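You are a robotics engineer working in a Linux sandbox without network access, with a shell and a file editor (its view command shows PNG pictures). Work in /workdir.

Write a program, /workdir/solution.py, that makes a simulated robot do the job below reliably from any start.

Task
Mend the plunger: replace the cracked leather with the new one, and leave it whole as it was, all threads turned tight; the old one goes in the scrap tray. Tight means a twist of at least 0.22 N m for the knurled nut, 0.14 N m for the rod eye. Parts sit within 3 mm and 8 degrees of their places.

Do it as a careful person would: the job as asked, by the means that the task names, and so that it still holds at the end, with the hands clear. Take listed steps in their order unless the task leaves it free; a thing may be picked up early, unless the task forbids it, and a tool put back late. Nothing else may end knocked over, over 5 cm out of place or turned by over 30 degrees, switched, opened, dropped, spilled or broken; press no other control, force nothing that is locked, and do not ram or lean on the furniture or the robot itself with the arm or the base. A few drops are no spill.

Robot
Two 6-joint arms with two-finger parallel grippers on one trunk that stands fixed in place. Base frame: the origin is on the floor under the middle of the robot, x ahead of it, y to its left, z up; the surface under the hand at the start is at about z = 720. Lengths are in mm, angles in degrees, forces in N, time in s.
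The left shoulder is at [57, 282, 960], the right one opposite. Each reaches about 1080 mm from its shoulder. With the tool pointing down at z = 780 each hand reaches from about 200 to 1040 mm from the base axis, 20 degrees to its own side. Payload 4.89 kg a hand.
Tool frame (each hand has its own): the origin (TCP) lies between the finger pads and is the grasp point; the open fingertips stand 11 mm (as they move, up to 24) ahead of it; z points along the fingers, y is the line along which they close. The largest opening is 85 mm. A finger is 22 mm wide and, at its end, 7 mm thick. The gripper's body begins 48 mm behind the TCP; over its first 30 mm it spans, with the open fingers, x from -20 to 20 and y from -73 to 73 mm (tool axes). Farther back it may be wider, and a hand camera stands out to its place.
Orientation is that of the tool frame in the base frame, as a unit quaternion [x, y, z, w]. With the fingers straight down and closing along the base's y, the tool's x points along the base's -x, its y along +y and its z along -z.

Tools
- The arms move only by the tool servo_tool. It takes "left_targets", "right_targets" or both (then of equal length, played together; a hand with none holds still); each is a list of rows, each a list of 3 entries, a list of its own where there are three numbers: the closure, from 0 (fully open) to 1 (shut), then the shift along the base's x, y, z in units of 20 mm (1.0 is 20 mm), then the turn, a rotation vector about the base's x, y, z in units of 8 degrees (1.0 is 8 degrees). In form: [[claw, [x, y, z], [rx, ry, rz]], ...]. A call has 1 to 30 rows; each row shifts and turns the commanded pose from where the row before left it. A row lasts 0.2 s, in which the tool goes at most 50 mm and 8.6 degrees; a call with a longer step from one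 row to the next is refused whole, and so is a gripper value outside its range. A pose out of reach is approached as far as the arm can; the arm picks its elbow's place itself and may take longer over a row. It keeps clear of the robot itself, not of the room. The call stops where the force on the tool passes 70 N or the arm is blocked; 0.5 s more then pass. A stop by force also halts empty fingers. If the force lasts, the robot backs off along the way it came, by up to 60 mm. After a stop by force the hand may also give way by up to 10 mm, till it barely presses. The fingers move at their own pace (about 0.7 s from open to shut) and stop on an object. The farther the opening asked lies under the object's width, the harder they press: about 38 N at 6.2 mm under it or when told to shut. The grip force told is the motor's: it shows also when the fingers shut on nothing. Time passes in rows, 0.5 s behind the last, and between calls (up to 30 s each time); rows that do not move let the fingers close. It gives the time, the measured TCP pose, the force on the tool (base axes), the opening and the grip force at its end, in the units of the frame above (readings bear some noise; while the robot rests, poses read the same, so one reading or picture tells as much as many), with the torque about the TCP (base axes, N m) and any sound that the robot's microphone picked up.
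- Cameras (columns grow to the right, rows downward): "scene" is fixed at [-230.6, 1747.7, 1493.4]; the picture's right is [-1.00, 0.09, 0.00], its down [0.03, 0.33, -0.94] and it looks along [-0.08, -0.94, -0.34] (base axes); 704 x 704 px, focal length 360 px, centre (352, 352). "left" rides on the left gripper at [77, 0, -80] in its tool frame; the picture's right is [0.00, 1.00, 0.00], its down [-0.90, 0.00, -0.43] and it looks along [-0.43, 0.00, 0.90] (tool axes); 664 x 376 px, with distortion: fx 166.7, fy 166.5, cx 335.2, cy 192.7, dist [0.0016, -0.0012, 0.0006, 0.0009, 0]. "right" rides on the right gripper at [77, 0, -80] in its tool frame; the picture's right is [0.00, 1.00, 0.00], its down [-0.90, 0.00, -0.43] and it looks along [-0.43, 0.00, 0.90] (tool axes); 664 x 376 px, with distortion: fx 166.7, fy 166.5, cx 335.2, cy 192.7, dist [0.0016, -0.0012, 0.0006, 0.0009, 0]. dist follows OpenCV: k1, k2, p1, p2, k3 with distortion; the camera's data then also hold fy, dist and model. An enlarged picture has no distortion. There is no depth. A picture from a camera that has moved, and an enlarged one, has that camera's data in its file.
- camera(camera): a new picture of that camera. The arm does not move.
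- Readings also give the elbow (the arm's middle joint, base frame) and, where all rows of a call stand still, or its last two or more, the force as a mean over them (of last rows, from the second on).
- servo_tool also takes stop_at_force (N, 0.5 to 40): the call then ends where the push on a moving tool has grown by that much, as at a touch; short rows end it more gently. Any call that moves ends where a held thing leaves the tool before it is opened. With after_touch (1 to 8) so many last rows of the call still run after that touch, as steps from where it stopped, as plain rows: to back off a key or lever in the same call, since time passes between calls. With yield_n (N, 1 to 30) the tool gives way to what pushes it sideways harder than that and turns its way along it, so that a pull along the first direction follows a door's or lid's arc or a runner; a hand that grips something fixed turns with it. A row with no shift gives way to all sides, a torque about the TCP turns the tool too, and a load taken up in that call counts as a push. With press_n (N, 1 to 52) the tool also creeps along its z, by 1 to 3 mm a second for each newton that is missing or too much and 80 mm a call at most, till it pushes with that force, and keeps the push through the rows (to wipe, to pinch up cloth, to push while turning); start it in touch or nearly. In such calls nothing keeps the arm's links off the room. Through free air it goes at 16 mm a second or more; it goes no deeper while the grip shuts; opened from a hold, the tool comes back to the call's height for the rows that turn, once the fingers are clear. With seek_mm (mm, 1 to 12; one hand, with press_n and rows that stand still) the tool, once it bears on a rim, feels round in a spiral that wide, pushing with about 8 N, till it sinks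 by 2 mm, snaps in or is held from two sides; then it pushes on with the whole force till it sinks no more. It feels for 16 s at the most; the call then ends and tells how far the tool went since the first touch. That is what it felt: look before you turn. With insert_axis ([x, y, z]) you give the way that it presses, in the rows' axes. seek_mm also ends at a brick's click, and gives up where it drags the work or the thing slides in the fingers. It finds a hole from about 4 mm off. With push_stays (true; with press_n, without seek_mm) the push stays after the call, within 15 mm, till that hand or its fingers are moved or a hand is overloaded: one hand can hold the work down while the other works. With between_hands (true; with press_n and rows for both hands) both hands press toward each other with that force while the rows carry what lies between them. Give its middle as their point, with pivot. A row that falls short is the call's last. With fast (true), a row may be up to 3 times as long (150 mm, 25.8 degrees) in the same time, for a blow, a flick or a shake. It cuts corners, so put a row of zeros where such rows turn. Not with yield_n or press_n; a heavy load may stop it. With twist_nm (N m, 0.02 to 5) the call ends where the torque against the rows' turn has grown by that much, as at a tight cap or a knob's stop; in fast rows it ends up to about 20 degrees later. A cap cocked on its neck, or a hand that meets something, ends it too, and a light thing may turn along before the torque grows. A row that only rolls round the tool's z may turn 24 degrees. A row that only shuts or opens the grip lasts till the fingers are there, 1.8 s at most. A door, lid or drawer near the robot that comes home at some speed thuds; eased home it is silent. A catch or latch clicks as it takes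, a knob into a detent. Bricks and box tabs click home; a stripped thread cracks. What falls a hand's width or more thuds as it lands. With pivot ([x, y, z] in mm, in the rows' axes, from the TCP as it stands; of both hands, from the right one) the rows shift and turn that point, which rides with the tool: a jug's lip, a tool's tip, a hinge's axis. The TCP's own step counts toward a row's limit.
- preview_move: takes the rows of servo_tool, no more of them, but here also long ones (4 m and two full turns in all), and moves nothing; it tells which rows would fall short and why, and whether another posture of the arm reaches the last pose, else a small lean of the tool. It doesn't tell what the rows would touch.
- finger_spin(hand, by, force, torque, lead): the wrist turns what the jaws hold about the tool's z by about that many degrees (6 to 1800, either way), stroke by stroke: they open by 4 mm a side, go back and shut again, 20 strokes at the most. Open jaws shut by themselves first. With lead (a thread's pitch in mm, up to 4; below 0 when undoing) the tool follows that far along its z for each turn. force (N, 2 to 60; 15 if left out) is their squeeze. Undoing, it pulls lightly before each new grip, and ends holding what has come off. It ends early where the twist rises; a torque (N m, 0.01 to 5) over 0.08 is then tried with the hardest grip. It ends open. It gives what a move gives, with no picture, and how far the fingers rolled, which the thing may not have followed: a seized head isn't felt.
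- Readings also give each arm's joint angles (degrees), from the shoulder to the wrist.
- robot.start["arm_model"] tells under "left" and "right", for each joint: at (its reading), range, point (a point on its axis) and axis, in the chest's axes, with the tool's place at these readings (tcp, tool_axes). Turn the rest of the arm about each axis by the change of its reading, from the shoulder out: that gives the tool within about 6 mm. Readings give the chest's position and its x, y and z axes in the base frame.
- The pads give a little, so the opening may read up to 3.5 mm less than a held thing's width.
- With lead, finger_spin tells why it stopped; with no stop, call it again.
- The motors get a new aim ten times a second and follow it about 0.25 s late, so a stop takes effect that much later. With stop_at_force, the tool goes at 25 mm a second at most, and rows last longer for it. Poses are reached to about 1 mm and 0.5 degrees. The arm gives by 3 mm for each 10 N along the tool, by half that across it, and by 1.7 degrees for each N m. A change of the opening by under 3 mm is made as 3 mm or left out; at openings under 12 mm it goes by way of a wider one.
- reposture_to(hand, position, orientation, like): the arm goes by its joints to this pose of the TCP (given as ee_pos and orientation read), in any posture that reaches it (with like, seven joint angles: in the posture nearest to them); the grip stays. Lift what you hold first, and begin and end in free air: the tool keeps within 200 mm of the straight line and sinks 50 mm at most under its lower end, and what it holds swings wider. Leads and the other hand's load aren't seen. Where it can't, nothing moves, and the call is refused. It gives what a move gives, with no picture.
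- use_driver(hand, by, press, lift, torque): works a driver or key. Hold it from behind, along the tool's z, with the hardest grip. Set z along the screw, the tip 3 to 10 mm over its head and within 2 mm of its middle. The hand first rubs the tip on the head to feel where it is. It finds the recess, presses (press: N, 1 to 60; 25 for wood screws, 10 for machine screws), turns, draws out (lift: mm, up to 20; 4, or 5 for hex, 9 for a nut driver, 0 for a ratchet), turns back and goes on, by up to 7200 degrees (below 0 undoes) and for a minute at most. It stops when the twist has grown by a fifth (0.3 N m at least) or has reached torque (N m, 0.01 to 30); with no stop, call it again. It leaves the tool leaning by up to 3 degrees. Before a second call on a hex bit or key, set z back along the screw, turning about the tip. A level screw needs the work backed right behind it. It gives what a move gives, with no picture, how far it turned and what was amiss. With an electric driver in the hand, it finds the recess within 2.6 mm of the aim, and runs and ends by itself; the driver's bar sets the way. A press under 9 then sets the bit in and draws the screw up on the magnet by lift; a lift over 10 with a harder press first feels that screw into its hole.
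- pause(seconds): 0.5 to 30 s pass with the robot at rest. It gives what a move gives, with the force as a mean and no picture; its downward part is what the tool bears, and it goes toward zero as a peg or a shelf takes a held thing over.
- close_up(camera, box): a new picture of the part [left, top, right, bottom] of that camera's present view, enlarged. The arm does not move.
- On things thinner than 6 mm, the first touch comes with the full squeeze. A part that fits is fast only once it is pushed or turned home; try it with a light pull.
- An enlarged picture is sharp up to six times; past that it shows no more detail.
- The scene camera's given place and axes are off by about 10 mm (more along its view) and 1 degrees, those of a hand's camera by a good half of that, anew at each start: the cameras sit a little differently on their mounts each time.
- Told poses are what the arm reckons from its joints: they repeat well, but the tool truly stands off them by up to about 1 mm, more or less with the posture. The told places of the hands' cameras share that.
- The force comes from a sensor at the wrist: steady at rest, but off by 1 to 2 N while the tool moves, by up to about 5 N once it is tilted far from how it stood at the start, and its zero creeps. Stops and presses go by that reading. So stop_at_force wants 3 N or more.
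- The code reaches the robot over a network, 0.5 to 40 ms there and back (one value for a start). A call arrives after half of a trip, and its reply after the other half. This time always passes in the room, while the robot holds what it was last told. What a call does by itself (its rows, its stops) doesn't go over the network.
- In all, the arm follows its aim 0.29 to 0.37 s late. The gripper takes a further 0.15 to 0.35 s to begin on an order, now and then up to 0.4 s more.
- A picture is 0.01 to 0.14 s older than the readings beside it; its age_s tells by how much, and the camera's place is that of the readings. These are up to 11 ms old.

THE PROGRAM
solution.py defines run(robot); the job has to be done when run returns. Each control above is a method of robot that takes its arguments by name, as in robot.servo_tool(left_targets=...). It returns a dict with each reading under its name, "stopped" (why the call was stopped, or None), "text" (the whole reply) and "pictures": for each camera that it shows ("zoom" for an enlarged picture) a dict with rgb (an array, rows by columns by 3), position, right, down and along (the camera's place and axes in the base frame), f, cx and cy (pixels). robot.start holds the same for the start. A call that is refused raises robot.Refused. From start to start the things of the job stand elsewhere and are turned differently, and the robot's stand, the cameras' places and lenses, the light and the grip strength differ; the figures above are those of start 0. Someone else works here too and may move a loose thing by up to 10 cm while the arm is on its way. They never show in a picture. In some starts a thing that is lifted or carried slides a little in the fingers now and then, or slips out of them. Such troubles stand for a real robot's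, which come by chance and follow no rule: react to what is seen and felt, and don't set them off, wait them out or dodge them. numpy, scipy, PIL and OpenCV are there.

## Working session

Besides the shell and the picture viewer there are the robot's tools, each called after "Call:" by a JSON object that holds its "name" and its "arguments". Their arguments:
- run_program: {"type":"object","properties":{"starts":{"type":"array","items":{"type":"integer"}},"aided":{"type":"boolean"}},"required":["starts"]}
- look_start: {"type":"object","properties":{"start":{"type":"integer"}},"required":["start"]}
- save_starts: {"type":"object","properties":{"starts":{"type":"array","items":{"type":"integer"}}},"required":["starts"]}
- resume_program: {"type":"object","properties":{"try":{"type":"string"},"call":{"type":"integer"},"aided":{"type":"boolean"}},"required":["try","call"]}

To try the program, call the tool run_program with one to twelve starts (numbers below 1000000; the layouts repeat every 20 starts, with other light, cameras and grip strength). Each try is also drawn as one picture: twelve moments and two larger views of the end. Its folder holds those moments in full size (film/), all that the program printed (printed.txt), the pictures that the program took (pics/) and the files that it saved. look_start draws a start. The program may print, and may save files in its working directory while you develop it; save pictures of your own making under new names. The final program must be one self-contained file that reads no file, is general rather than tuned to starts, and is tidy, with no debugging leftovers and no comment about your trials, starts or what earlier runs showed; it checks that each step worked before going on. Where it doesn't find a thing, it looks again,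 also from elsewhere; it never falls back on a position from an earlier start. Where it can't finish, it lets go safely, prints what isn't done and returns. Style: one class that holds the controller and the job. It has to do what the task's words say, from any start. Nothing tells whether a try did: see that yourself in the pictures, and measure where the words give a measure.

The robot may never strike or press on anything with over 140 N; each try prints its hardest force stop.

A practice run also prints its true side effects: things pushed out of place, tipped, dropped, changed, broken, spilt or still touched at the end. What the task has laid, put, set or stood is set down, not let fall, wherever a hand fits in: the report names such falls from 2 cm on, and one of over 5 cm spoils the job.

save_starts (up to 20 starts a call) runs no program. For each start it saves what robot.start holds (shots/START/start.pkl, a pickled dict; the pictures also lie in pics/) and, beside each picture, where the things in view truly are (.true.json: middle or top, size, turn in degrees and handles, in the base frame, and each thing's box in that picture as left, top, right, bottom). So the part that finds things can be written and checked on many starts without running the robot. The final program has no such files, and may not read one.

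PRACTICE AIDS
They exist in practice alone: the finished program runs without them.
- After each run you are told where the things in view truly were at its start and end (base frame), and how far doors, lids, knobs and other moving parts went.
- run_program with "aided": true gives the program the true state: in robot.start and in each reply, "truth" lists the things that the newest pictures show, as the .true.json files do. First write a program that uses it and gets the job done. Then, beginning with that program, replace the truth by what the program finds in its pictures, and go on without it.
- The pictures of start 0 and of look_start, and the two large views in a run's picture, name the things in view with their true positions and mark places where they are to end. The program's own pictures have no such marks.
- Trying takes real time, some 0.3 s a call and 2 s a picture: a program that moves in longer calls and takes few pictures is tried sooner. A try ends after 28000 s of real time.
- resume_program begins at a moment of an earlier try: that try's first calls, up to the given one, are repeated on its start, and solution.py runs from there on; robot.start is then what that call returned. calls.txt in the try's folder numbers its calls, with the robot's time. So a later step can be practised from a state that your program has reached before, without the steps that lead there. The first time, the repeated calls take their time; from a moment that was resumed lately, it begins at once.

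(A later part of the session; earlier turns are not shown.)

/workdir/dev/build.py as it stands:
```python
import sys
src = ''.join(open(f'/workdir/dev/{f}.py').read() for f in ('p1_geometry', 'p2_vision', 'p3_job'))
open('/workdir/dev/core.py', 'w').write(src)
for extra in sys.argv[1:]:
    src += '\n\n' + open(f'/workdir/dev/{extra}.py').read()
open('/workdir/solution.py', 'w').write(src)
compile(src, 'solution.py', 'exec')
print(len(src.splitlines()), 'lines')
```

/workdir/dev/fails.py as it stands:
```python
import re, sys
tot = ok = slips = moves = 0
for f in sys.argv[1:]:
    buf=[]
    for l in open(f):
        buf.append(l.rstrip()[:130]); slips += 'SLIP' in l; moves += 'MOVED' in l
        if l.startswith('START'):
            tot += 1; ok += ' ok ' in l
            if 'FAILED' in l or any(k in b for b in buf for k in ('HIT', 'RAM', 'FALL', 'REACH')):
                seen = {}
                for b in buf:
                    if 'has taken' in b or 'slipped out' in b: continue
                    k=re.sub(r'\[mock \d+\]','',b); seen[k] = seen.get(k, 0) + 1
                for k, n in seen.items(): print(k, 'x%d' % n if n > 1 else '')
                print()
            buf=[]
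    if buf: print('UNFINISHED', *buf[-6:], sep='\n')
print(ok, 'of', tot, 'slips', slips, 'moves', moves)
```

Call:
{"name": "run_program", "arguments": {"starts": [5914,7203,7300,7401,7502,7605,7707,7809,7914,8012,8116,8218], "aided": true}}

```text
start 5914: the program ran to its end; ended at 886 s after 498 calls; force stops 0; side effects: none; picture: runs/029_start5914/film.png
truly, at the start (base frame, mm): new leather middle [665.0, 286.0, 740.0], turned 81.0 degrees; follower ring middle [750.0, 70.0, 794.0], turned 90.0 degrees; valve disc middle [750.0, 70.0, 829.0], turned 90.0 degrees; valve weight middle [750.0, 70.0, 844.0], turned 90.0 degrees; knurled nut middle [750.0, 70.0, 816.0], turned 90.0 degrees; rod eye middle [750.0, 70.0, 887.0], turned 90.0 degrees; cracked leather middle [750.0, 70.0, 785.0], turned 90.0 degrees; scrap tin top [670.0, -252.0, 724.0], turned 68.0 degrees; pump leaflet middle [490.0, 390.0, 853.0], turned 90.0 degrees
truly, at the end (base frame, mm): new leather middle [750.0, 70.0, 785.0], turned 77.0 degrees; follower ring middle [751.0, 70.0, 794.0], turned 88.0 degrees; valve disc middle [750.0, 69.0, 829.0], turned 88.0 degrees; valve weight middle [750.0, 70.0, 844.0], turned 90.0 degrees; knurled nut middle [750.0, 70.0, 816.0], turned -150.0 degrees; rod eye middle [750.0, 70.0, 887.0], turned 89.0 degrees; cracked leather middle [670.0, -251.0, 734.0], turned 91.0 degrees; scrap tin top [670.0, -252.0, 724.0], turned 68.0 degrees; pump leaflet middle [490.0, 390.0, 853.0], turned 90.0 degrees
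Trying again: the rod eye slipped out of the fingers.
The knurled nut has taken a twist of 0.52 N m.
The rod eye has taken a twist of 0.50 N m.
The plunger is mended, and the old leather lies in the scrap tray.

start 7203: the program ran to its end; ended at 955 s after 549 calls; force stops 0; side effects: none; picture: runs/029_start7203/film.png
truly, at the start (base frame, mm): new leather middle [712.0, 278.0, 740.0], turned 85.0 degrees; follower ring middle [750.0, 70.0, 794.0], turned 90.0 degrees; valve disc middle [750.0, 70.0, 829.0], turned 90.0 degrees; valve weight middle [750.0, 70.0, 844.0], turned 90.0 degrees; knurled nut middle [750.0, 70.0, 816.0], turned 90.0 degrees; rod eye middle [750.0, 70.0, 887.0], turned 90.0 degrees; cracked leather middle [750.0, 70.0, 785.0], turned 90.0 degrees; scrap tin top [658.0, -307.0, 724.0], turned 70.0 degrees; pump leaflet middle [503.0, 374.0, 853.0], turned 89.0 degrees; scrap tray middle [658.0, -307.0, 732.0], turned 70.0 degrees
truly, at the end (base frame, mm): new leather middle [750.0, 70.0, 785.0], turned 83.0 degrees; follower ring middle [761.0, -26.0, 735.0], turned -71.0 degrees; valve disc middle [751.0, 69.0, 829.0], turned 91.0 degrees; valve weight middle [751.0, 69.0, 844.0], turned 92.0 degrees; knurled nut middle [750.0, 70.0, 816.0], turned -124.0 degrees; rod eye middle [750.0, 70.0, 887.0], turned -90.0 degrees; cracked leather middle [657.0, -306.0, 734.0], turned 65.0 degrees; scrap tin top [658.0, -307.0, 724.0], turned 70.0 degrees; pump leaflet middle [503.0, 374.0, 853.0], turned 89.0 degrees
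Trying again: the valve weight slipped out of the fingers.
Trying again: the valve disc slipped out of the fingers.
Trying again: the follower ring slipped out of the fingers.
The knurled nut has taken a twist of 0.61 N m.
The rod eye has taken a twist of 0.35 N m.
The rod eye has taken a twist of 0.50 N m.
The plunger is mended, and the old leather lies in the scrap tray.

start 7300: the program ran to its end; ended at 824 s after 476 calls; force stops 0; side effects: none; picture: runs/029_start7300/film.png
truly, at the start (base frame, mm): new leather middle [678.0, -242.0, 740.0], turned -108.0 degrees; follower ring middle [650.0, -20.0, 794.0], turned -90.0 degrees; valve disc middle [650.0, -20.0, 829.0], turned -90.0 degrees; valve weight middle [650.0, -20.0, 844.0], turned -90.0 degrees; rod eye middle [650.0, -20.0, 887.0], turned -90.0 degrees; cracked leather middle [650.0, -20.0, 785.0], turned -90.0 degrees; scrap tin top [738.0, 315.0, 724.0], turned -81.0 degrees; scrap tray middle [738.0, 315.0, 732.0], turned -81.0 degrees; plunger stand middle [650.0, -20.0, 797.0], turned -90.0 degrees
truly, at the end (base frame, mm): new leather middle [650.0, -20.0, 785.0], turned -105.0 degrees; follower ring middle [650.0, -21.0, 794.0], turned -82.0 degrees; valve disc middle [651.0, -20.0, 829.0], turned 117.0 degrees; valve weight middle [650.0, -20.0, 844.0], turned -90.0 degrees; knurled nut middle [650.0, -20.0, 816.0], turned 83.0 degrees; rod eye middle [650.0, -20.0, 887.0], turned -92.0 degrees; cracked leather middle [739.0, 315.0, 734.0], turned -75.0 degrees; scrap tin top [738.0, 315.0, 724.0], turned -81.0 degrees
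Trying again: the valve disc slipped out of the fingers.
Trying again: the knurled nut slipped out of the fingers.
Trying again: the new leather slipped out of the fingers.
The knurled nut has taken a twist of 0.46 N m.
The rod eye has taken a twist of 0.58 N m.
The plunger is mended, and the old leather lies in the scrap tray.

start 7401: the program ran to its end; ended at 820 s after 474 calls; force stops 0; side effects: none; picture: runs/029_start7401/film.png
truly, at the start (base frame, mm): new leather middle [756.0, -300.0, 740.0], turned -105.0 degrees; follower ring middle [700.0, -70.0, 794.0], turned -90.0 degrees; valve disc middle [700.0, -70.0, 829.0], turned -90.0 degrees; valve weight middle [700.0, -70.0, 844.0], turned -90.0 degrees; knurled nut middle [700.0, -70.0, 816.0], turned -90.0 degrees; rod eye middle [700.0, -70.0, 887.0], turned -90.0 degrees; cracked leather middle [700.0, -70.0, 785.0], turned -90.0 degrees; scrap tin top [795.0, 274.0, 724.0], turned -111.0 degrees; scrap tray middle [795.0, 274.0, 732.0], turned -111.0 degrees
truly, at the end (base frame, mm): new leather middle [700.0, -71.0, 785.0], turned -104.0 degrees; follower ring middle [693.0, 39.0, 743.0], turned 178.0 degrees; valve disc middle [700.0, -69.0, 829.0], turned -90.0 degrees; valve weight middle [700.0, -69.0, 844.0], turned -89.0 degrees; knurled nut middle [700.0, -70.0, 816.0], turned 80.0 degrees; rod eye middle [700.0, -70.0, 887.0], turned -91.0 degrees; cracked leather middle [794.0, 273.0, 734.0], turned -3.0 degrees; scrap tin top [795.0, 274.0, 724.0], turned -111.0 degrees
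truly, parts that move: cream market box left lid wing turns from 90 (shut) to 0 (open) degrees: 0 at the start, 0 to 0 on the way, 0 at the end; cream market box lid turns from 90 (shut) to 0 (open) degrees: 0 at the start, 0 to 0 on the way, 0 at the end; cream market box lid flap turns from 90 (shut) to 0 (open) degrees: 0 at the start, 0 to 0 on the way, 0 at the end
Trying again: the valve disc slipped out of the fingers.
Trying again: the cracked leather slipped out of the fingers.
Trying again: the follower ring slipped out of the fingers.
The knurled nut has taken a twist of 0.66 N m.
The rod eye has taken a twist of 0.68 N m.
The plunger is mended, and the old leather lies in the scrap tray.

start 7502: the program ran to its end; ended at 778 s after 749 calls; force stops 0; side effects: none; picture: runs/029_start7502/film.png
truly, at the start (base frame, mm): new leather middle [691.0, -343.0, 740.0], turned -72.0 degrees; follower ring middle [650.0, -120.0, 794.0], turned -90.0 degrees; valve disc middle [650.0, -120.0, 829.0], turned -90.0 degrees; valve weight middle [650.0, -120.0, 844.0], turned -90.0 degrees; knurled nut middle [650.0, -120.0, 816.0], turned -90.0 degrees; rod eye middle [650.0, -120.0, 887.0], turned -90.0 degrees; cracked leather middle [650.0, -120.0, 785.0], turned -90.0 degrees; scrap tin top [676.0, 200.0, 724.0], turned -107.0 degrees; scrap tray middle [676.0, 200.0, 732.0], turned -107.0 degrees
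truly, at the end (base frame, mm): new leather middle [691.0, -343.0, 740.0], turned -72.0 degrees; follower ring middle [650.0, -120.0, 794.0], turned -90.0 degrees; valve disc middle [584.0, -65.0, 740.0], turned 174.0 degrees; valve weight middle [511.0, -220.0, 729.0], turned -89.0 degrees; knurled nut middle [650.0, -120.0, 816.0], turned -90.0 degrees; rod eye middle [510.0, -120.0, 745.0], turned 165.0 degrees; cracked leather middle [650.0, -120.0, 785.0], turned -90.0 degrees; scrap tin top [676.0, 200.0, 724.0], turned -107.0 degrees
Trying again: the valve disc slipped out of the fingers.
Trying again: the fingers missed the valve disc.
Trying again: the fingers missed the valve disc.
Trying again: the fingers missed the valve disc.
Trying again: the fingers missed the valve disc.
Trying again: the fingers missed the valve disc.
Trying again: the fingers missed the valve disc.
Trying again: the fingers missed the valve disc.
Trying again: the fingers missed the valve disc.
Trying again: the fingers missed the valve disc.
Giving up: it has been tried too often. Not done: valve disc to the bench; knurled nut to the bench; follower ring to the bench; cracked leather to the scrap tray; new leather to the rod; follower ring to the rod; knurled nut to the rod; valve disc to the rod; valve weight to the rod; rod eye to the rod; cracked leather to the scrap tray

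start 7605: the program ran to its end; ended at 1248 s after 692 calls; force stops 0; side effects: plunger follower on the floor; plunger follower was dropped, not set down; plunger weight was dropped, not set down; plunger nut was dropped, not set down; picture: runs/029_start7605/film.png
truly, at the start (base frame, mm): new leather middle [755.0, -313.0, 740.0], turned -74.0 degrees; follower ring middle [700.0, -120.0, 794.0], turned -90.0 degrees; valve disc middle [700.0, -120.0, 829.0], turned -90.0 degrees; valve weight middle [700.0, -120.0, 844.0], turned -90.0 degrees; knurled nut middle [700.0, -120.0, 816.0], turned -90.0 degrees; rod eye middle [700.0, -120.0, 887.0], turned -90.0 degrees; cracked leather middle [700.0, -120.0, 785.0], turned -90.0 degrees; scrap tin top [771.0, 197.0, 724.0], turned -81.0 degrees; scrap tray middle [771.0, 197.0, 732.0], turned -81.0 degrees
truly, at the end (base frame, mm): new leather middle [701.0, -120.0, 785.0], turned -74.0 degrees; follower ring middle [2065.0, 3902.0, 22.0], turned -91.0 degrees; valve disc middle [700.0, -120.0, 829.0], turned -90.0 degrees; valve weight middle [701.0, -120.0, 844.0], turned -98.0 degrees; knurled nut middle [701.0, -120.0, 816.0], turned 37.0 degrees; rod eye middle [701.0, -120.0, 887.0], turned -91.0 degrees; cracked leather middle [771.0, 196.0, 734.0], turned -90.0 degrees; scrap tin top [771.0, 197.0, 724.0], turned -81.0 degrees
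truly, parts that move: cream market box left lid wing turns from 90 (shut) to 0 (open) degrees: 0 at the start, 0 to 0 on the way, 0 at the end; cream market box lid turns from 90 (shut) to 0 (open) degrees: 0 at the start, 0 to 0 on the way, 0 at the end; cream market box lid flap turns from 90 (shut) to 0 (open) degrees: 0 at the start, 0 to 0 on the way, 0 at the end
Trying again: the follower ring slipped out of the fingers.
Trying again: the knurled nut slipped out of the fingers.
The knurled nut has taken a twist of 0.62 N m.
Trying again: the fingers missed the valve weight.
Trying again: the valve weight slipped out of the fingers.
The rod eye has taken a twist of 0.71 N m.
The rod eye has taken a twist of 0.54 N m.
The rod eye has taken a twist of 0.37 N m.
The plunger is mended, and the old leather lies in the scrap tray.

start 7707: the program ran to its end; ended at 941 s after 558 calls; force stops 0; side effects: none; picture: runs/029_start7707/film.png
truly, at the start (base frame, mm): new leather middle [745.0, -365.0, 740.0], turned -66.0 degrees; follower ring middle [700.0, -170.0, 794.0], turned -90.0 degrees; valve disc middle [700.0, -170.0, 829.0], turned -90.0 degrees; valve weight middle [700.0, -170.0, 844.0], turned -90.0 degrees; knurled nut middle [700.0, -170.0, 816.0], turned -90.0 degrees; rod eye middle [700.0, -170.0, 887.0], turned -90.0 degrees; cracked leather middle [700.0, -170.0, 785.0], turned -90.0 degrees; scrap tin top [752.0, 163.0, 724.0], turned -118.0 degrees; scrap tray middle [752.0, 163.0, 732.0], turned -118.0 degrees; leather board middle [745.0, -365.0, 725.0], turned -66.0 degrees; plunger stand middle [700.0, -170.0, 797.0], turned -90.0 degrees
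truly, at the end (base frame, mm): new leather middle [699.0, -170.0, 785.0], turned -70.0 degrees; follower ring middle [700.0, -170.0, 794.0], turned -96.0 degrees; valve disc middle [700.0, -170.0, 829.0], turned 168.0 degrees; valve weight middle [699.0, -170.0, 844.0], turned -86.0 degrees; knurled nut middle [700.0, -170.0, 816.0], turned 57.0 degrees; rod eye middle [700.0, -170.0, 887.0], turned -92.0 degrees; cracked leather middle [752.0, 163.0, 734.0], turned -89.0 degrees; scrap tin top [752.0, 163.0, 724.0], turned -118.0 degrees
The knurled nut has taken a twist of 0.52 N m.
Trying again: the valve disc slipped out of the fingers.
Trying again: the fingers missed the valve weight.
Trying again: the rod eye slipped out of the fingers.
The rod eye has taken a twist of 0.67 N m.
The plunger is mended, and the old leather lies in the scrap tray.

start 7809: the program ran to its end; ended at 1135 s after 658 calls; force stops 0; side effects: none; picture: runs/029_start7809/film.png
truly, at the start (base frame, mm): new leather middle [685.0, -351.0, 740.0], turned -111.0 degrees; follower ring middle [650.0, -120.0, 794.0], turned -90.0 degrees; valve disc middle [650.0, -120.0, 829.0], turned -90.0 degrees; valve weight middle [650.0, -120.0, 844.0], turned -90.0 degrees; knurled nut middle [650.0, -120.0, 816.0], turned -90.0 degrees; rod eye middle [650.0, -120.0, 887.0], turned -90.0 degrees; cracked leather middle [650.0, -120.0, 785.0], turned -90.0 degrees; scrap tin top [745.0, 237.0, 724.0], turned -97.0 degrees; leather board middle [685.0, -351.0, 725.0], turned -111.0 degrees
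truly, at the end (base frame, mm): new leather middle [650.0, -119.0, 785.0], turned -104.0 degrees; follower ring middle [650.0, -119.0, 794.0], turned -121.0 degrees; valve disc middle [649.0, -120.0, 829.0], turned -90.0 degrees; valve weight middle [650.0, -119.0, 844.0], turned -90.0 degrees; rod eye middle [650.0, -120.0, 887.0], turned 89.0 degrees; cracked leather middle [745.0, 238.0, 734.0], turned -86.0 degrees; scrap tin top [746.0, 240.0, 724.0], turned -98.0 degrees
truly, parts that move: cream market box left lid wing turns from 90 (shut) to 0 (open) degrees: 0 at the start, 0 to 0 on the way, 0 at the end; cream market box lid turns from 90 (shut) to 0 (open) degrees: 0 at the start, 0 to 0 on the way, 0 at the end; cream market box lid flap turns from 90 (shut) to 0 (open) degrees: 0 at the start, 0 to 0 on the way, 0 at the end
Trying again: the rod eye slipped out of the fingers.
Trying again: the follower ring slipped out of the fingers.
Trying again: the fingers missed the follower ring.
Trying again: the follower ring slipped out of the fingers.
The knurled nut has taken a twist of 0.52 N m.
The rod eye has taken a twist of 0.70 N m.
The rod eye has taken a twist of 0.66 N m.
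The plunger is mended, and the old leather lies in the scrap tray.

start 7914: the program ran to its end; ended at 624 s after 376 calls; force stops 0; side effects: none; picture: runs/029_start7914/film.png
truly, at the start (base frame, mm): new leather middle [665.0, 286.0, 740.0], turned 81.0 degrees; follower ring middle [750.0, 70.0, 794.0], turned 90.0 degrees; valve disc middle [750.0, 70.0, 829.0], turned 90.0 degrees; valve weight middle [750.0, 70.0, 844.0], turned 90.0 degrees; rod eye middle [750.0, 70.0, 887.0], turned 90.0 degrees; cracked leather middle [750.0, 70.0, 785.0], turned 90.0 degrees; scrap tin top [670.0, -252.0, 724.0], turned 68.0 degrees; pump leaflet middle [490.0, 390.0, 853.0], turned 90.0 degrees; leather board middle [665.0, 286.0, 725.0], turned 81.0 degrees
truly, at the end (base frame, mm): new leather middle [691.0, 128.0, 744.0], turned -84.0 degrees; follower ring middle [658.0, -17.0, 735.0], turned 103.0 degrees; valve disc middle [509.0, 29.0, 726.0], turned 90.0 degrees; valve weight middle [610.0, -30.0, 729.0], turned 90.0 degrees; knurled nut middle [710.0, -91.0, 727.0], turned -131.0 degrees; rod eye middle [610.0, 69.0, 745.0], turned 0.0 degrees; cracked leather middle [668.0, -251.0, 734.0], turned 61.0 degrees; scrap tin top [670.0, -252.0, 724.0], turned 68.0 degrees; pump leaflet middle [490.0, 390.0, 853.0], turned 90.0 degrees
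Trying again: the follower ring slipped out of the fingers.
Trying again: the new leather slipped out of the fingers.
Giving up: the new leather is nowhere to be seen. Not done: new leather to the rod; follower ring to the rod; knurled nut to the rod; valve disc to the rod; valve weight to the rod; rod eye to the rod; cracked leather to the scrap tray

start 8012: the program ran to its end; ended at 1053 s after 599 calls; force stops 0; side effects: plunger nut was dropped, not set down; plunger weight was dropped, not set down; plunger eye was dropped, not set down; picture: runs/029_start8012/film.png
truly, at the start (base frame, mm): new leather middle [692.0, -312.0, 740.0], turned -91.0 degrees; follower ring middle [650.0, -70.0, 794.0], turned -90.0 degrees; valve disc middle [650.0, -70.0, 829.0], turned -90.0 degrees; valve weight middle [650.0, -70.0, 844.0], turned -90.0 degrees; knurled nut middle [650.0, -70.0, 816.0], turned -90.0 degrees; rod eye middle [650.0, -70.0, 887.0], turned -90.0 degrees; cracked leather middle [650.0, -70.0, 785.0], turned -90.0 degrees; scrap tin top [713.0, 279.0, 724.0], turned -118.0 degrees; leather board middle [692.0, -312.0, 725.0], turned -91.0 degrees; pump leaflet middle [904.0, -375.0, 853.0], turned -91.0 degrees
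truly, at the end (base frame, mm): new leather middle [650.0, -70.0, 785.0], turned -93.0 degrees; follower ring middle [651.0, -70.0, 794.0], turned -91.0 degrees; valve disc middle [651.0, -70.0, 829.0], turned -89.0 degrees; valve weight middle [651.0, -70.0, 844.0], turned -88.0 degrees; knurled nut middle [650.0, -70.0, 816.0], turned 51.0 degrees; rod eye middle [650.0, -70.0, 887.0], turned 89.0 degrees; cracked leather middle [714.0, 280.0, 734.0], turned -88.0 degrees; scrap tin top [713.0, 279.0, 724.0], turned -118.0 degrees
truly, parts that move: cream market box lid turns from 90 (shut) to 0 (open) degrees: 0 at the start, 0 to 0 on the way, 0 at the end; cream market box lid flap turns from 90 (shut) to 0 (open) degrees: 0 at the start, 0 to 0 on the way, 0 at the end
Trying again: the rod eye slipped out of the fingers.
Trying again: the valve weight slipped out of the fingers.
Trying again: the knurled nut slipped out of the fingers.
Trying again: the follower ring is not where it was seen.
The knurled nut has taken a twist of 0.54 N m.
Trying again: the valve weight is not where it was seen.
The rod eye has taken a twist of 0.69 N m.
The rod eye has taken a twist of 0.45 N m.
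The plunger is mended, and the old leather lies in the scrap tray.

start 8116: the program ran to its end; ended at 843 s after 476 calls; force stops 0; side effects: none; picture: runs/029_start8116/film.png
truly, at the start (base frame, mm): new leather middle [679.0, -265.0, 740.0], turned -118.0 degrees; follower ring middle [650.0, -70.0, 794.0], turned -90.0 degrees; valve disc middle [650.0, -70.0, 829.0], turned -90.0 degrees; valve weight middle [650.0, -70.0, 844.0], turned -90.0 degrees; rod eye middle [650.0, -70.0, 887.0], turned -90.0 degrees; cracked leather middle [650.0, -70.0, 785.0], turned -90.0 degrees; scrap tin top [718.0, 269.0, 724.0], turned -113.0 degrees; leather board middle [679.0, -265.0, 725.0], turned -118.0 degrees
truly, at the end (base frame, mm): 
Trying again: the valve weight slipped out of the fingers.
Trying again: the follower ring slipped out of the fingers.
Trying again: the cracked leather slipped out of the fingers.
The knurled nut has taken a twist of 0.56 N m.
The rod eye has taken a twist of 0.77 N m.
The plunger is mended, and the old leather lies in the scrap tray.

start 8218: the program ran to its end; ended at 1000 s after 587 calls; force stops 0; side effects: none; picture: runs/029_start8218/film.png
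truly, at the start (base frame, mm): new leather middle [722.0, -160.0, 740.0], turned -100.0 degrees; follower ring middle [700.0, 30.0, 794.0], turned -90.0 degrees; valve disc middle [700.0, 30.0, 829.0], turned -90.0 degrees; valve weight middle [700.0, 30.0, 844.0], turned -90.0 degrees; knurled nut middle [700.0, 30.0, 816.0], turned -90.0 degrees; rod eye middle [700.0, 30.0, 887.0], turned -90.0 degrees; cracked leather middle [700.0, 30.0, 785.0], turned -90.0 degrees; scrap tin top [749.0, 363.0, 724.0], turned -100.0 degrees
truly, at the end (base frame, mm): new leather middle [700.0, 30.0, 785.0], turned -102.0 degrees; follower ring middle [700.0, 30.0, 794.0], turned -177.0 degrees; valve disc middle [699.0, 30.0, 829.0], turned -37.0 degrees; valve weight middle [700.0, 30.0, 844.0], turned -90.0 degrees; knurled nut middle [700.0, 30.0, 816.0], turned 62.0 degrees; rod eye middle [700.0, 30.0, 887.0], turned 89.0 degrees; cracked leather middle [749.0, 363.0, 734.0], turned -75.0 degrees; scrap tin top [749.0, 363.0, 724.0], turned -100.0 degrees
truly, parts that move: cream market box left lid wing turns from 90 (shut) to 0 (open) degrees: 0 at the start, 0 to 0 on the way, 0 at the end; cream market box lid turns from 90 (shut) to 0 (open) degrees: 0 at the start, 0 to 0 on the way, 0 at the end; cream market box lid flap turns from 90 (shut) to 0 (open) degrees: 0 at the start, 0 to 0 on the way, 0 at the end
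Trying again: the valve disc slipped out of the fingers.
Trying again: the follower ring slipped out of the fingers.
Trying again: the follower ring slipped out of the fingers.
The knurled nut has taken a twist of 0.58 N m.
The rod eye has taken a twist of 0.78 N m.
The rod eye has taken a twist of 0.83 N m.
The plunger is mended, and the old leather lies in the scrap tray.
```

```bash
cd /workdir && python3 dev/build.py && grep -c "Drops\|Askew\|class Dev" solution.py; pgrep -af mock.py; python3 dev/fails.py /tmp/a.txt | tail -60
```

```text
1375 lines
0
    SLIP follower ring to [ 703. -114.  767.] slant 90 
    HIT new leather [-1.6 21.1 52.4 81.1 73.6] [ 695. -170.  816.    0.  -35.] 
    MOVED rod eye [ 498. -199.  720.] 
    SLIP valve disc to [535. -77. 742.] slant 90 
The plunger is mended, and the old leather lies in the scrap tray. 
START 307 ok t 717 calls 353 pics 118 ring -1 real 75 

    SLIP new leather to [ 685. -287.  740.] slant 180 
    SLIP new leather to [390. -10. 730.] slant 0 
    HIT new leather [-1.8 17.6 48.  77.2 97.4] [392. -18. 760. -75.  46.] 
    SLIP new leather to [448. -45. 730.] slant 0 
    SLIP valve disc to [566.  10. 726.] slant 0 
The plunger is mended, and the old leather lies in the scrap tray. 
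START 332 ok t 771 calls 385 pics 121 ring -2 real 67 

40 of 40 slips 83 moves 60
```

```bash
cd /workdir && for s in 7203 7401 7605; do echo "== $s"; grep -A14 "DROP follower" runs/029_start$s/log.txt | grep -v "^ *[0-9.]*     " | cut -c1-220; done; echo; grep -h "DROP\|TROUBLE" runs/029_*/log.txt | cut -c1-170
```

```text
== 7203
 445.9 DROP follower ring [756.4, 25.4, 901.2]
 447.1 TROUBLE the follower ring slipped out of the fingers [('follower ring', [761.0, -26.0, 735.0], 180)]
 450.9   guess plunger stand #64 n 1 score [0.68] colour 0.94 err [0.0, -0.4, 0.0] slant 0.0/0 OK cpu 0.1
 450.9   guess follower ring #65 n 8 score [0.61, 0.37, 0.34] colour 0.07 err [-10.8, 95.7, 49.2] slant 0.0/180 OK cpu 0.2
 450.9   guess knurled nut not in view
 452.9   guess knurled nut #66 n 1 score [0.86] colour 0.57 err [0.4, -0.2, 0.0] slant 0.0/0 OK cpu 0.0
 452.9 DEST knurled nut rod [750.2, 69.5, 821.0]
 452.9 PLAN knurled nut rod ('right', [0.52, 6.61, 0.0, 0.0]) cpu 0.6
 454.6   guess knurled nut #67 n 1 score [0.84] colour 0.99 err [0.4, -0.1, 0.0] slant 0.0/0 OK cpu 0.0
== 7401
 493.7 DROP follower ring [688.1, -20.6, 899.9]
 495.0 TROUBLE the follower ring slipped out of the fingers [('follower ring', [693.0, 39.0, 743.0], 90)]
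 498.4   guess plunger stand #69 n 1 score [0.68] colour 0.99 err [-2.3, 0.5, 0.0] slant 0.0/0 OK cpu 0.1
 498.4   guess follower ring #70 n 8 score [0.59, 0.41, 0.38] colour 0.22 err [7.0, -109.1, 41.0] slant 0.0/90 OK cpu 0.2
 498.4   guess knurled nut not in view
 500.4   guess knurled nut #71 n 1 score [0.85] colour 0.77 err [0.4, 0.1, 0.0] slant 0.0/0 OK cpu 0.0
 500.4 DEST knurled nut rod [700.1, -70.0, 821.0]
 500.4 PLAN knurled nut rod ('right', [0.51, 0.27, 0.0, 0.0]) cpu 0.6
 502.2   guess knurled nut #72 n 1 score [0.82] colour 0.93 err [0.4, 0.3, 0.0] slant 0.0/0 OK cpu 0.1
== 7605
 451.6 DROP follower ring [699.5, -114.1, 913.3]
 452.9 TROUBLE the follower ring slipped out of the fingers [('follower ring', [576.0, 98.0, 743.0], 90)]
 453.8 TRUTH MOVED follower ring [576.0, 98.0, 743.0] -> [405.0, 207.0, 743.0] tilt 90
 455.8 TRUTH MOVED follower ring [405.0, 207.0, 743.0] -> [616.0, 1264.0, 37.0] tilt 92
 455.8   guess plunger stand #62 n 1 score [0.71] colour 0.98 err [0.9, -0.8, 0.0] slant 0.0/0 OK cpu 0.1
 455.8 TRUTH MOVED follower ring [616.0, 1264.0, 37.0] -> [647.0, 1299.0, 28.0] tilt 101
 455.8   guess follower ring #63 n 8 score [0.59, 0.4, 0.37] colour 0.20 err [54.3, -1419.7, 756.4] slant 0.0/101 OK cpu 0.2
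 455.8   guess knurled nut not in view
 457.8 TRUTH MOVED follower ring [647.0, 1299.0, 28.0] -> [1164.0, 2198.0, 23.0] tilt 90
 457.8   guess knurled nut #64 n 1 score [0.84] colour 0.67 err [1.4, -0.4, 0.0] slant 0.0/0 OK cpu 0.0
 457.8 TRUTH MOVED follower ring [1164.0, 2198.0, 23.0] -> [1174.0, 2216.0, 23.0] tilt 90

 137.1 DROP rod eye [652.9, 70.2, 931.7]
 138.4 TROUBLE the rod eye slipped out of the fingers [('rod eye', [653.0, 70.0, 745.0], 0)]
 154.7 DROP valve weight [688.2, -17.6, 914.9]
 155.9 TROUBLE the valve weight slipped out of the fingers [('valve weight', [688.0, -19.0, 729.0], 0)]
 181.4 DROP valve disc [642.5, -24.7, 912.2]
 182.7 TROUBLE the valve disc slipped out of the fingers [('valve disc', [642.0, -26.0, 726.0], 0)]
 445.9 DROP follower ring [756.4, 25.4, 901.2]
 447.1 TROUBLE the follower ring slipped out of the fingers [('follower ring', [761.0, -26.0, 735.0], 180)]
 185.3 DROP valve disc [515.2, 76.1, 912.0]
 186.6 TROUBLE the valve disc slipped out of the fingers [('valve disc', [510.0, 49.0, 731.0], 167)]
 292.3 TROUBLE the knurled nut slipped out of the fingers [('knurled nut', [650.0, -20.0, 816.0], 0)]
 397.3 TROUBLE the new leather slipped out of the fingers [('new leather', [678.0, -242.0, 740.0], 0)]
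 185.5 DROP valve disc [651.7, -35.6, 911.6]
 186.8 TROUBLE the valve disc slipped out of the fingers [('valve disc', [651.0, -36.0, 750.0], 0)]
 392.6 DROP cracked leather [757.7, 129.3, 915.4]
 393.8 TROUBLE the cracked leather slipped out of the fingers [('cracked leather', [763.0, 91.0, 730.0], 0)]
 493.7 DROP follower ring [688.1, -20.6, 899.9]
 495.0 TROUBLE the follower ring slipped out of the fingers [('follower ring', [693.0, 39.0, 743.0], 90)]
 183.5 DROP valve disc [612.1, -93.2, 912.3]
 184.7 TROUBLE the valve disc slipped out of the fingers [('valve disc', [584.0, -65.0, 740.0], 132)]
 241.7 TROUBLE the fingers missed the valve disc [('valve disc', [584.0, -65.0, 740.0], 132)]
 380.0 TROUBLE the fingers missed the valve disc [('valve disc', [584.0, -65.0, 740.0], 132)]
 433.6 TROUBLE the fingers missed the valve disc [('valve disc', [584.0, -65.0, 740.0], 132)]
 493.7 TROUBLE the fingers missed the valve disc [('valve disc', [584.0, -65.0, 740.0], 132)]
 549.4 TROUBLE the fingers missed the valve disc [('valve disc', [584.0, -65.0, 740.0], 132)]
 601.6 TROUBLE the fingers missed the valve disc [('valve disc', [584.0, -65.0, 740.0], 132)]
 657.1 TROUBLE the fingers missed the valve disc [('valve disc', [584.0, -65.0, 740.0], 132)]
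 713.2 TROUBLE the fingers missed the valve disc [('valve disc', [584.0, -65.0, 740.0], 132)]
 769.9 TROUBLE the fingers missed the valve disc [('valve disc', [584.0, -65.0, 740.0], 132)]
 451.6 DROP follower ring [699.5, -114.1, 913.3]
 452.9 TROUBLE the follower ring slipped out of the fingers [('follower ring', [576.0, 98.0, 743.0], 90)]
 471.4 DROP knurled nut [546.7, -147.0, 836.9]
 472.7 TROUBLE the knurled nut slipped out of the fingers [('knurled nut', [542.0, -149.0, 727.0], 0)]
 668.5 TROUBLE the fingers missed the valve weight [('valve weight', [526.0, -170.0, 729.0], 0)]
 693.0 DROP valve weight [621.9, -143.7, 872.5]
 694.3 TROUBLE the valve weight slipped out of the fingers [('valve weight', [627.0, -145.0, 729.0], 0)]
 629.8 DROP valve disc [659.6, -142.1, 891.6]
 631.1 TROUBLE the valve disc slipped out of the fingers [('valve disc', [422.0, -147.0, 742.0], 89)]
 719.7 TROUBLE the fingers missed the valve weight [('valve weight', [644.0, -286.0, 729.0], 0)]
 774.0 DROP rod eye [619.1, -170.9, 880.2]
 775.2 TROUBLE the rod eye slipped out of the fingers [('rod eye', [619.0, -171.0, 745.0], 0)]
 124.2 DROP rod eye [628.5, -119.1, 931.5]
 125.4 TROUBLE the rod eye slipped out of the fingers [('rod eye', [455.0, -100.0, 736.0], 81)]
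 490.4 DROP follower ring [645.6, -88.5, 905.4]
 491.9 TROUBLE the follower ring slipped out of the fingers [('follower ring', [651.0, 88.0, 743.0], 90)]
 512.1 TROUBLE the fingers missed the follower ring [('follower ring', [705.0, 151.0, 743.0], 90)]
 535.9 DROP follower ring [653.9, 78.6, 790.0]
 537.1 TROUBLE the follower ring slipped out of the fingers [('follower ring', [653.0, 79.0, 743.0], 90)]
 341.5 DROP follower ring [658.0, 2.7, 921.4]
 342.8 TROUBLE the follower ring slipped out of the fingers [('follower ring', [658.0, -17.0, 735.0], 0)]
 419.2 DROP new leather [691.9, 214.0, 884.4]
 420.5 TROUBLE the new leather slipped out of the fingers [('new leather', [690.0, 128.0, 744.0], 147)]
 146.9 DROP rod eye [540.7, -69.3, 931.6]
 147.9 TROUBLE the rod eye slipped out of the fingers [('rod eye', [541.0, -69.0, 745.0], 0)]
 181.9 DROP valve weight [603.1, -103.0, 914.8]
 183.2 TROUBLE the valve weight slipped out of the fingers [('valve weight', [602.0, -103.0, 753.0], 0)]
 343.5 DROP knurled nut [474.4, -69.7, 912.1]
 344.7 TROUBLE the knurled nut slipped out of the fingers [('knurled nut', [451.0, -68.0, 727.0], 0)]
 491.4 TROUBLE the follower ring is not where it was seen [('follower ring', [610.0, 90.0, 735.0], 0)]
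 713.9 TROUBLE the valve weight is not where it was seen [('valve weight', [512.0, -170.0, 729.0], 0)]
 159.2 DROP valve weight [618.1, -93.6, 914.7]
 160.5 TROUBLE the valve weight slipped out of the fingers [('valve weight', [602.0, -107.0, 753.0], 180)]
 363.9 DROP follower ring [628.4, 19.5, 920.3]
 365.2 TROUBLE the follower ring slipped out of the fingers [('follower ring', [650.0, -70.0, 794.0], 0)]
 401.3 DROP cracked leather [670.4, 34.9, 916.0]
 402.6 TROUBLE the cracked leather slipped out of the fingers [('cracked leather', [650.0, -70.0, 785.0], 0)]
 177.2 DROP valve disc [673.7, 48.1, 911.7]
 178.7 TROUBLE the valve disc slipped out of the fingers [('valve disc', [584.0, 66.0, 726.0], 0)]
 319.5 DROP follower ring [679.5, 49.2, 920.6]
 320.8 TROUBLE the follower ring slipped out of the fingers [('follower ring', [537.0, 223.0, 735.0], 0)]
 433.8 DROP follower ring [637.7, 102.0, 884.8]
 435.0 TROUBLE the follower ring slipped out of the fingers [('follower ring', [552.0, 170.0, 735.0], 180)]
```

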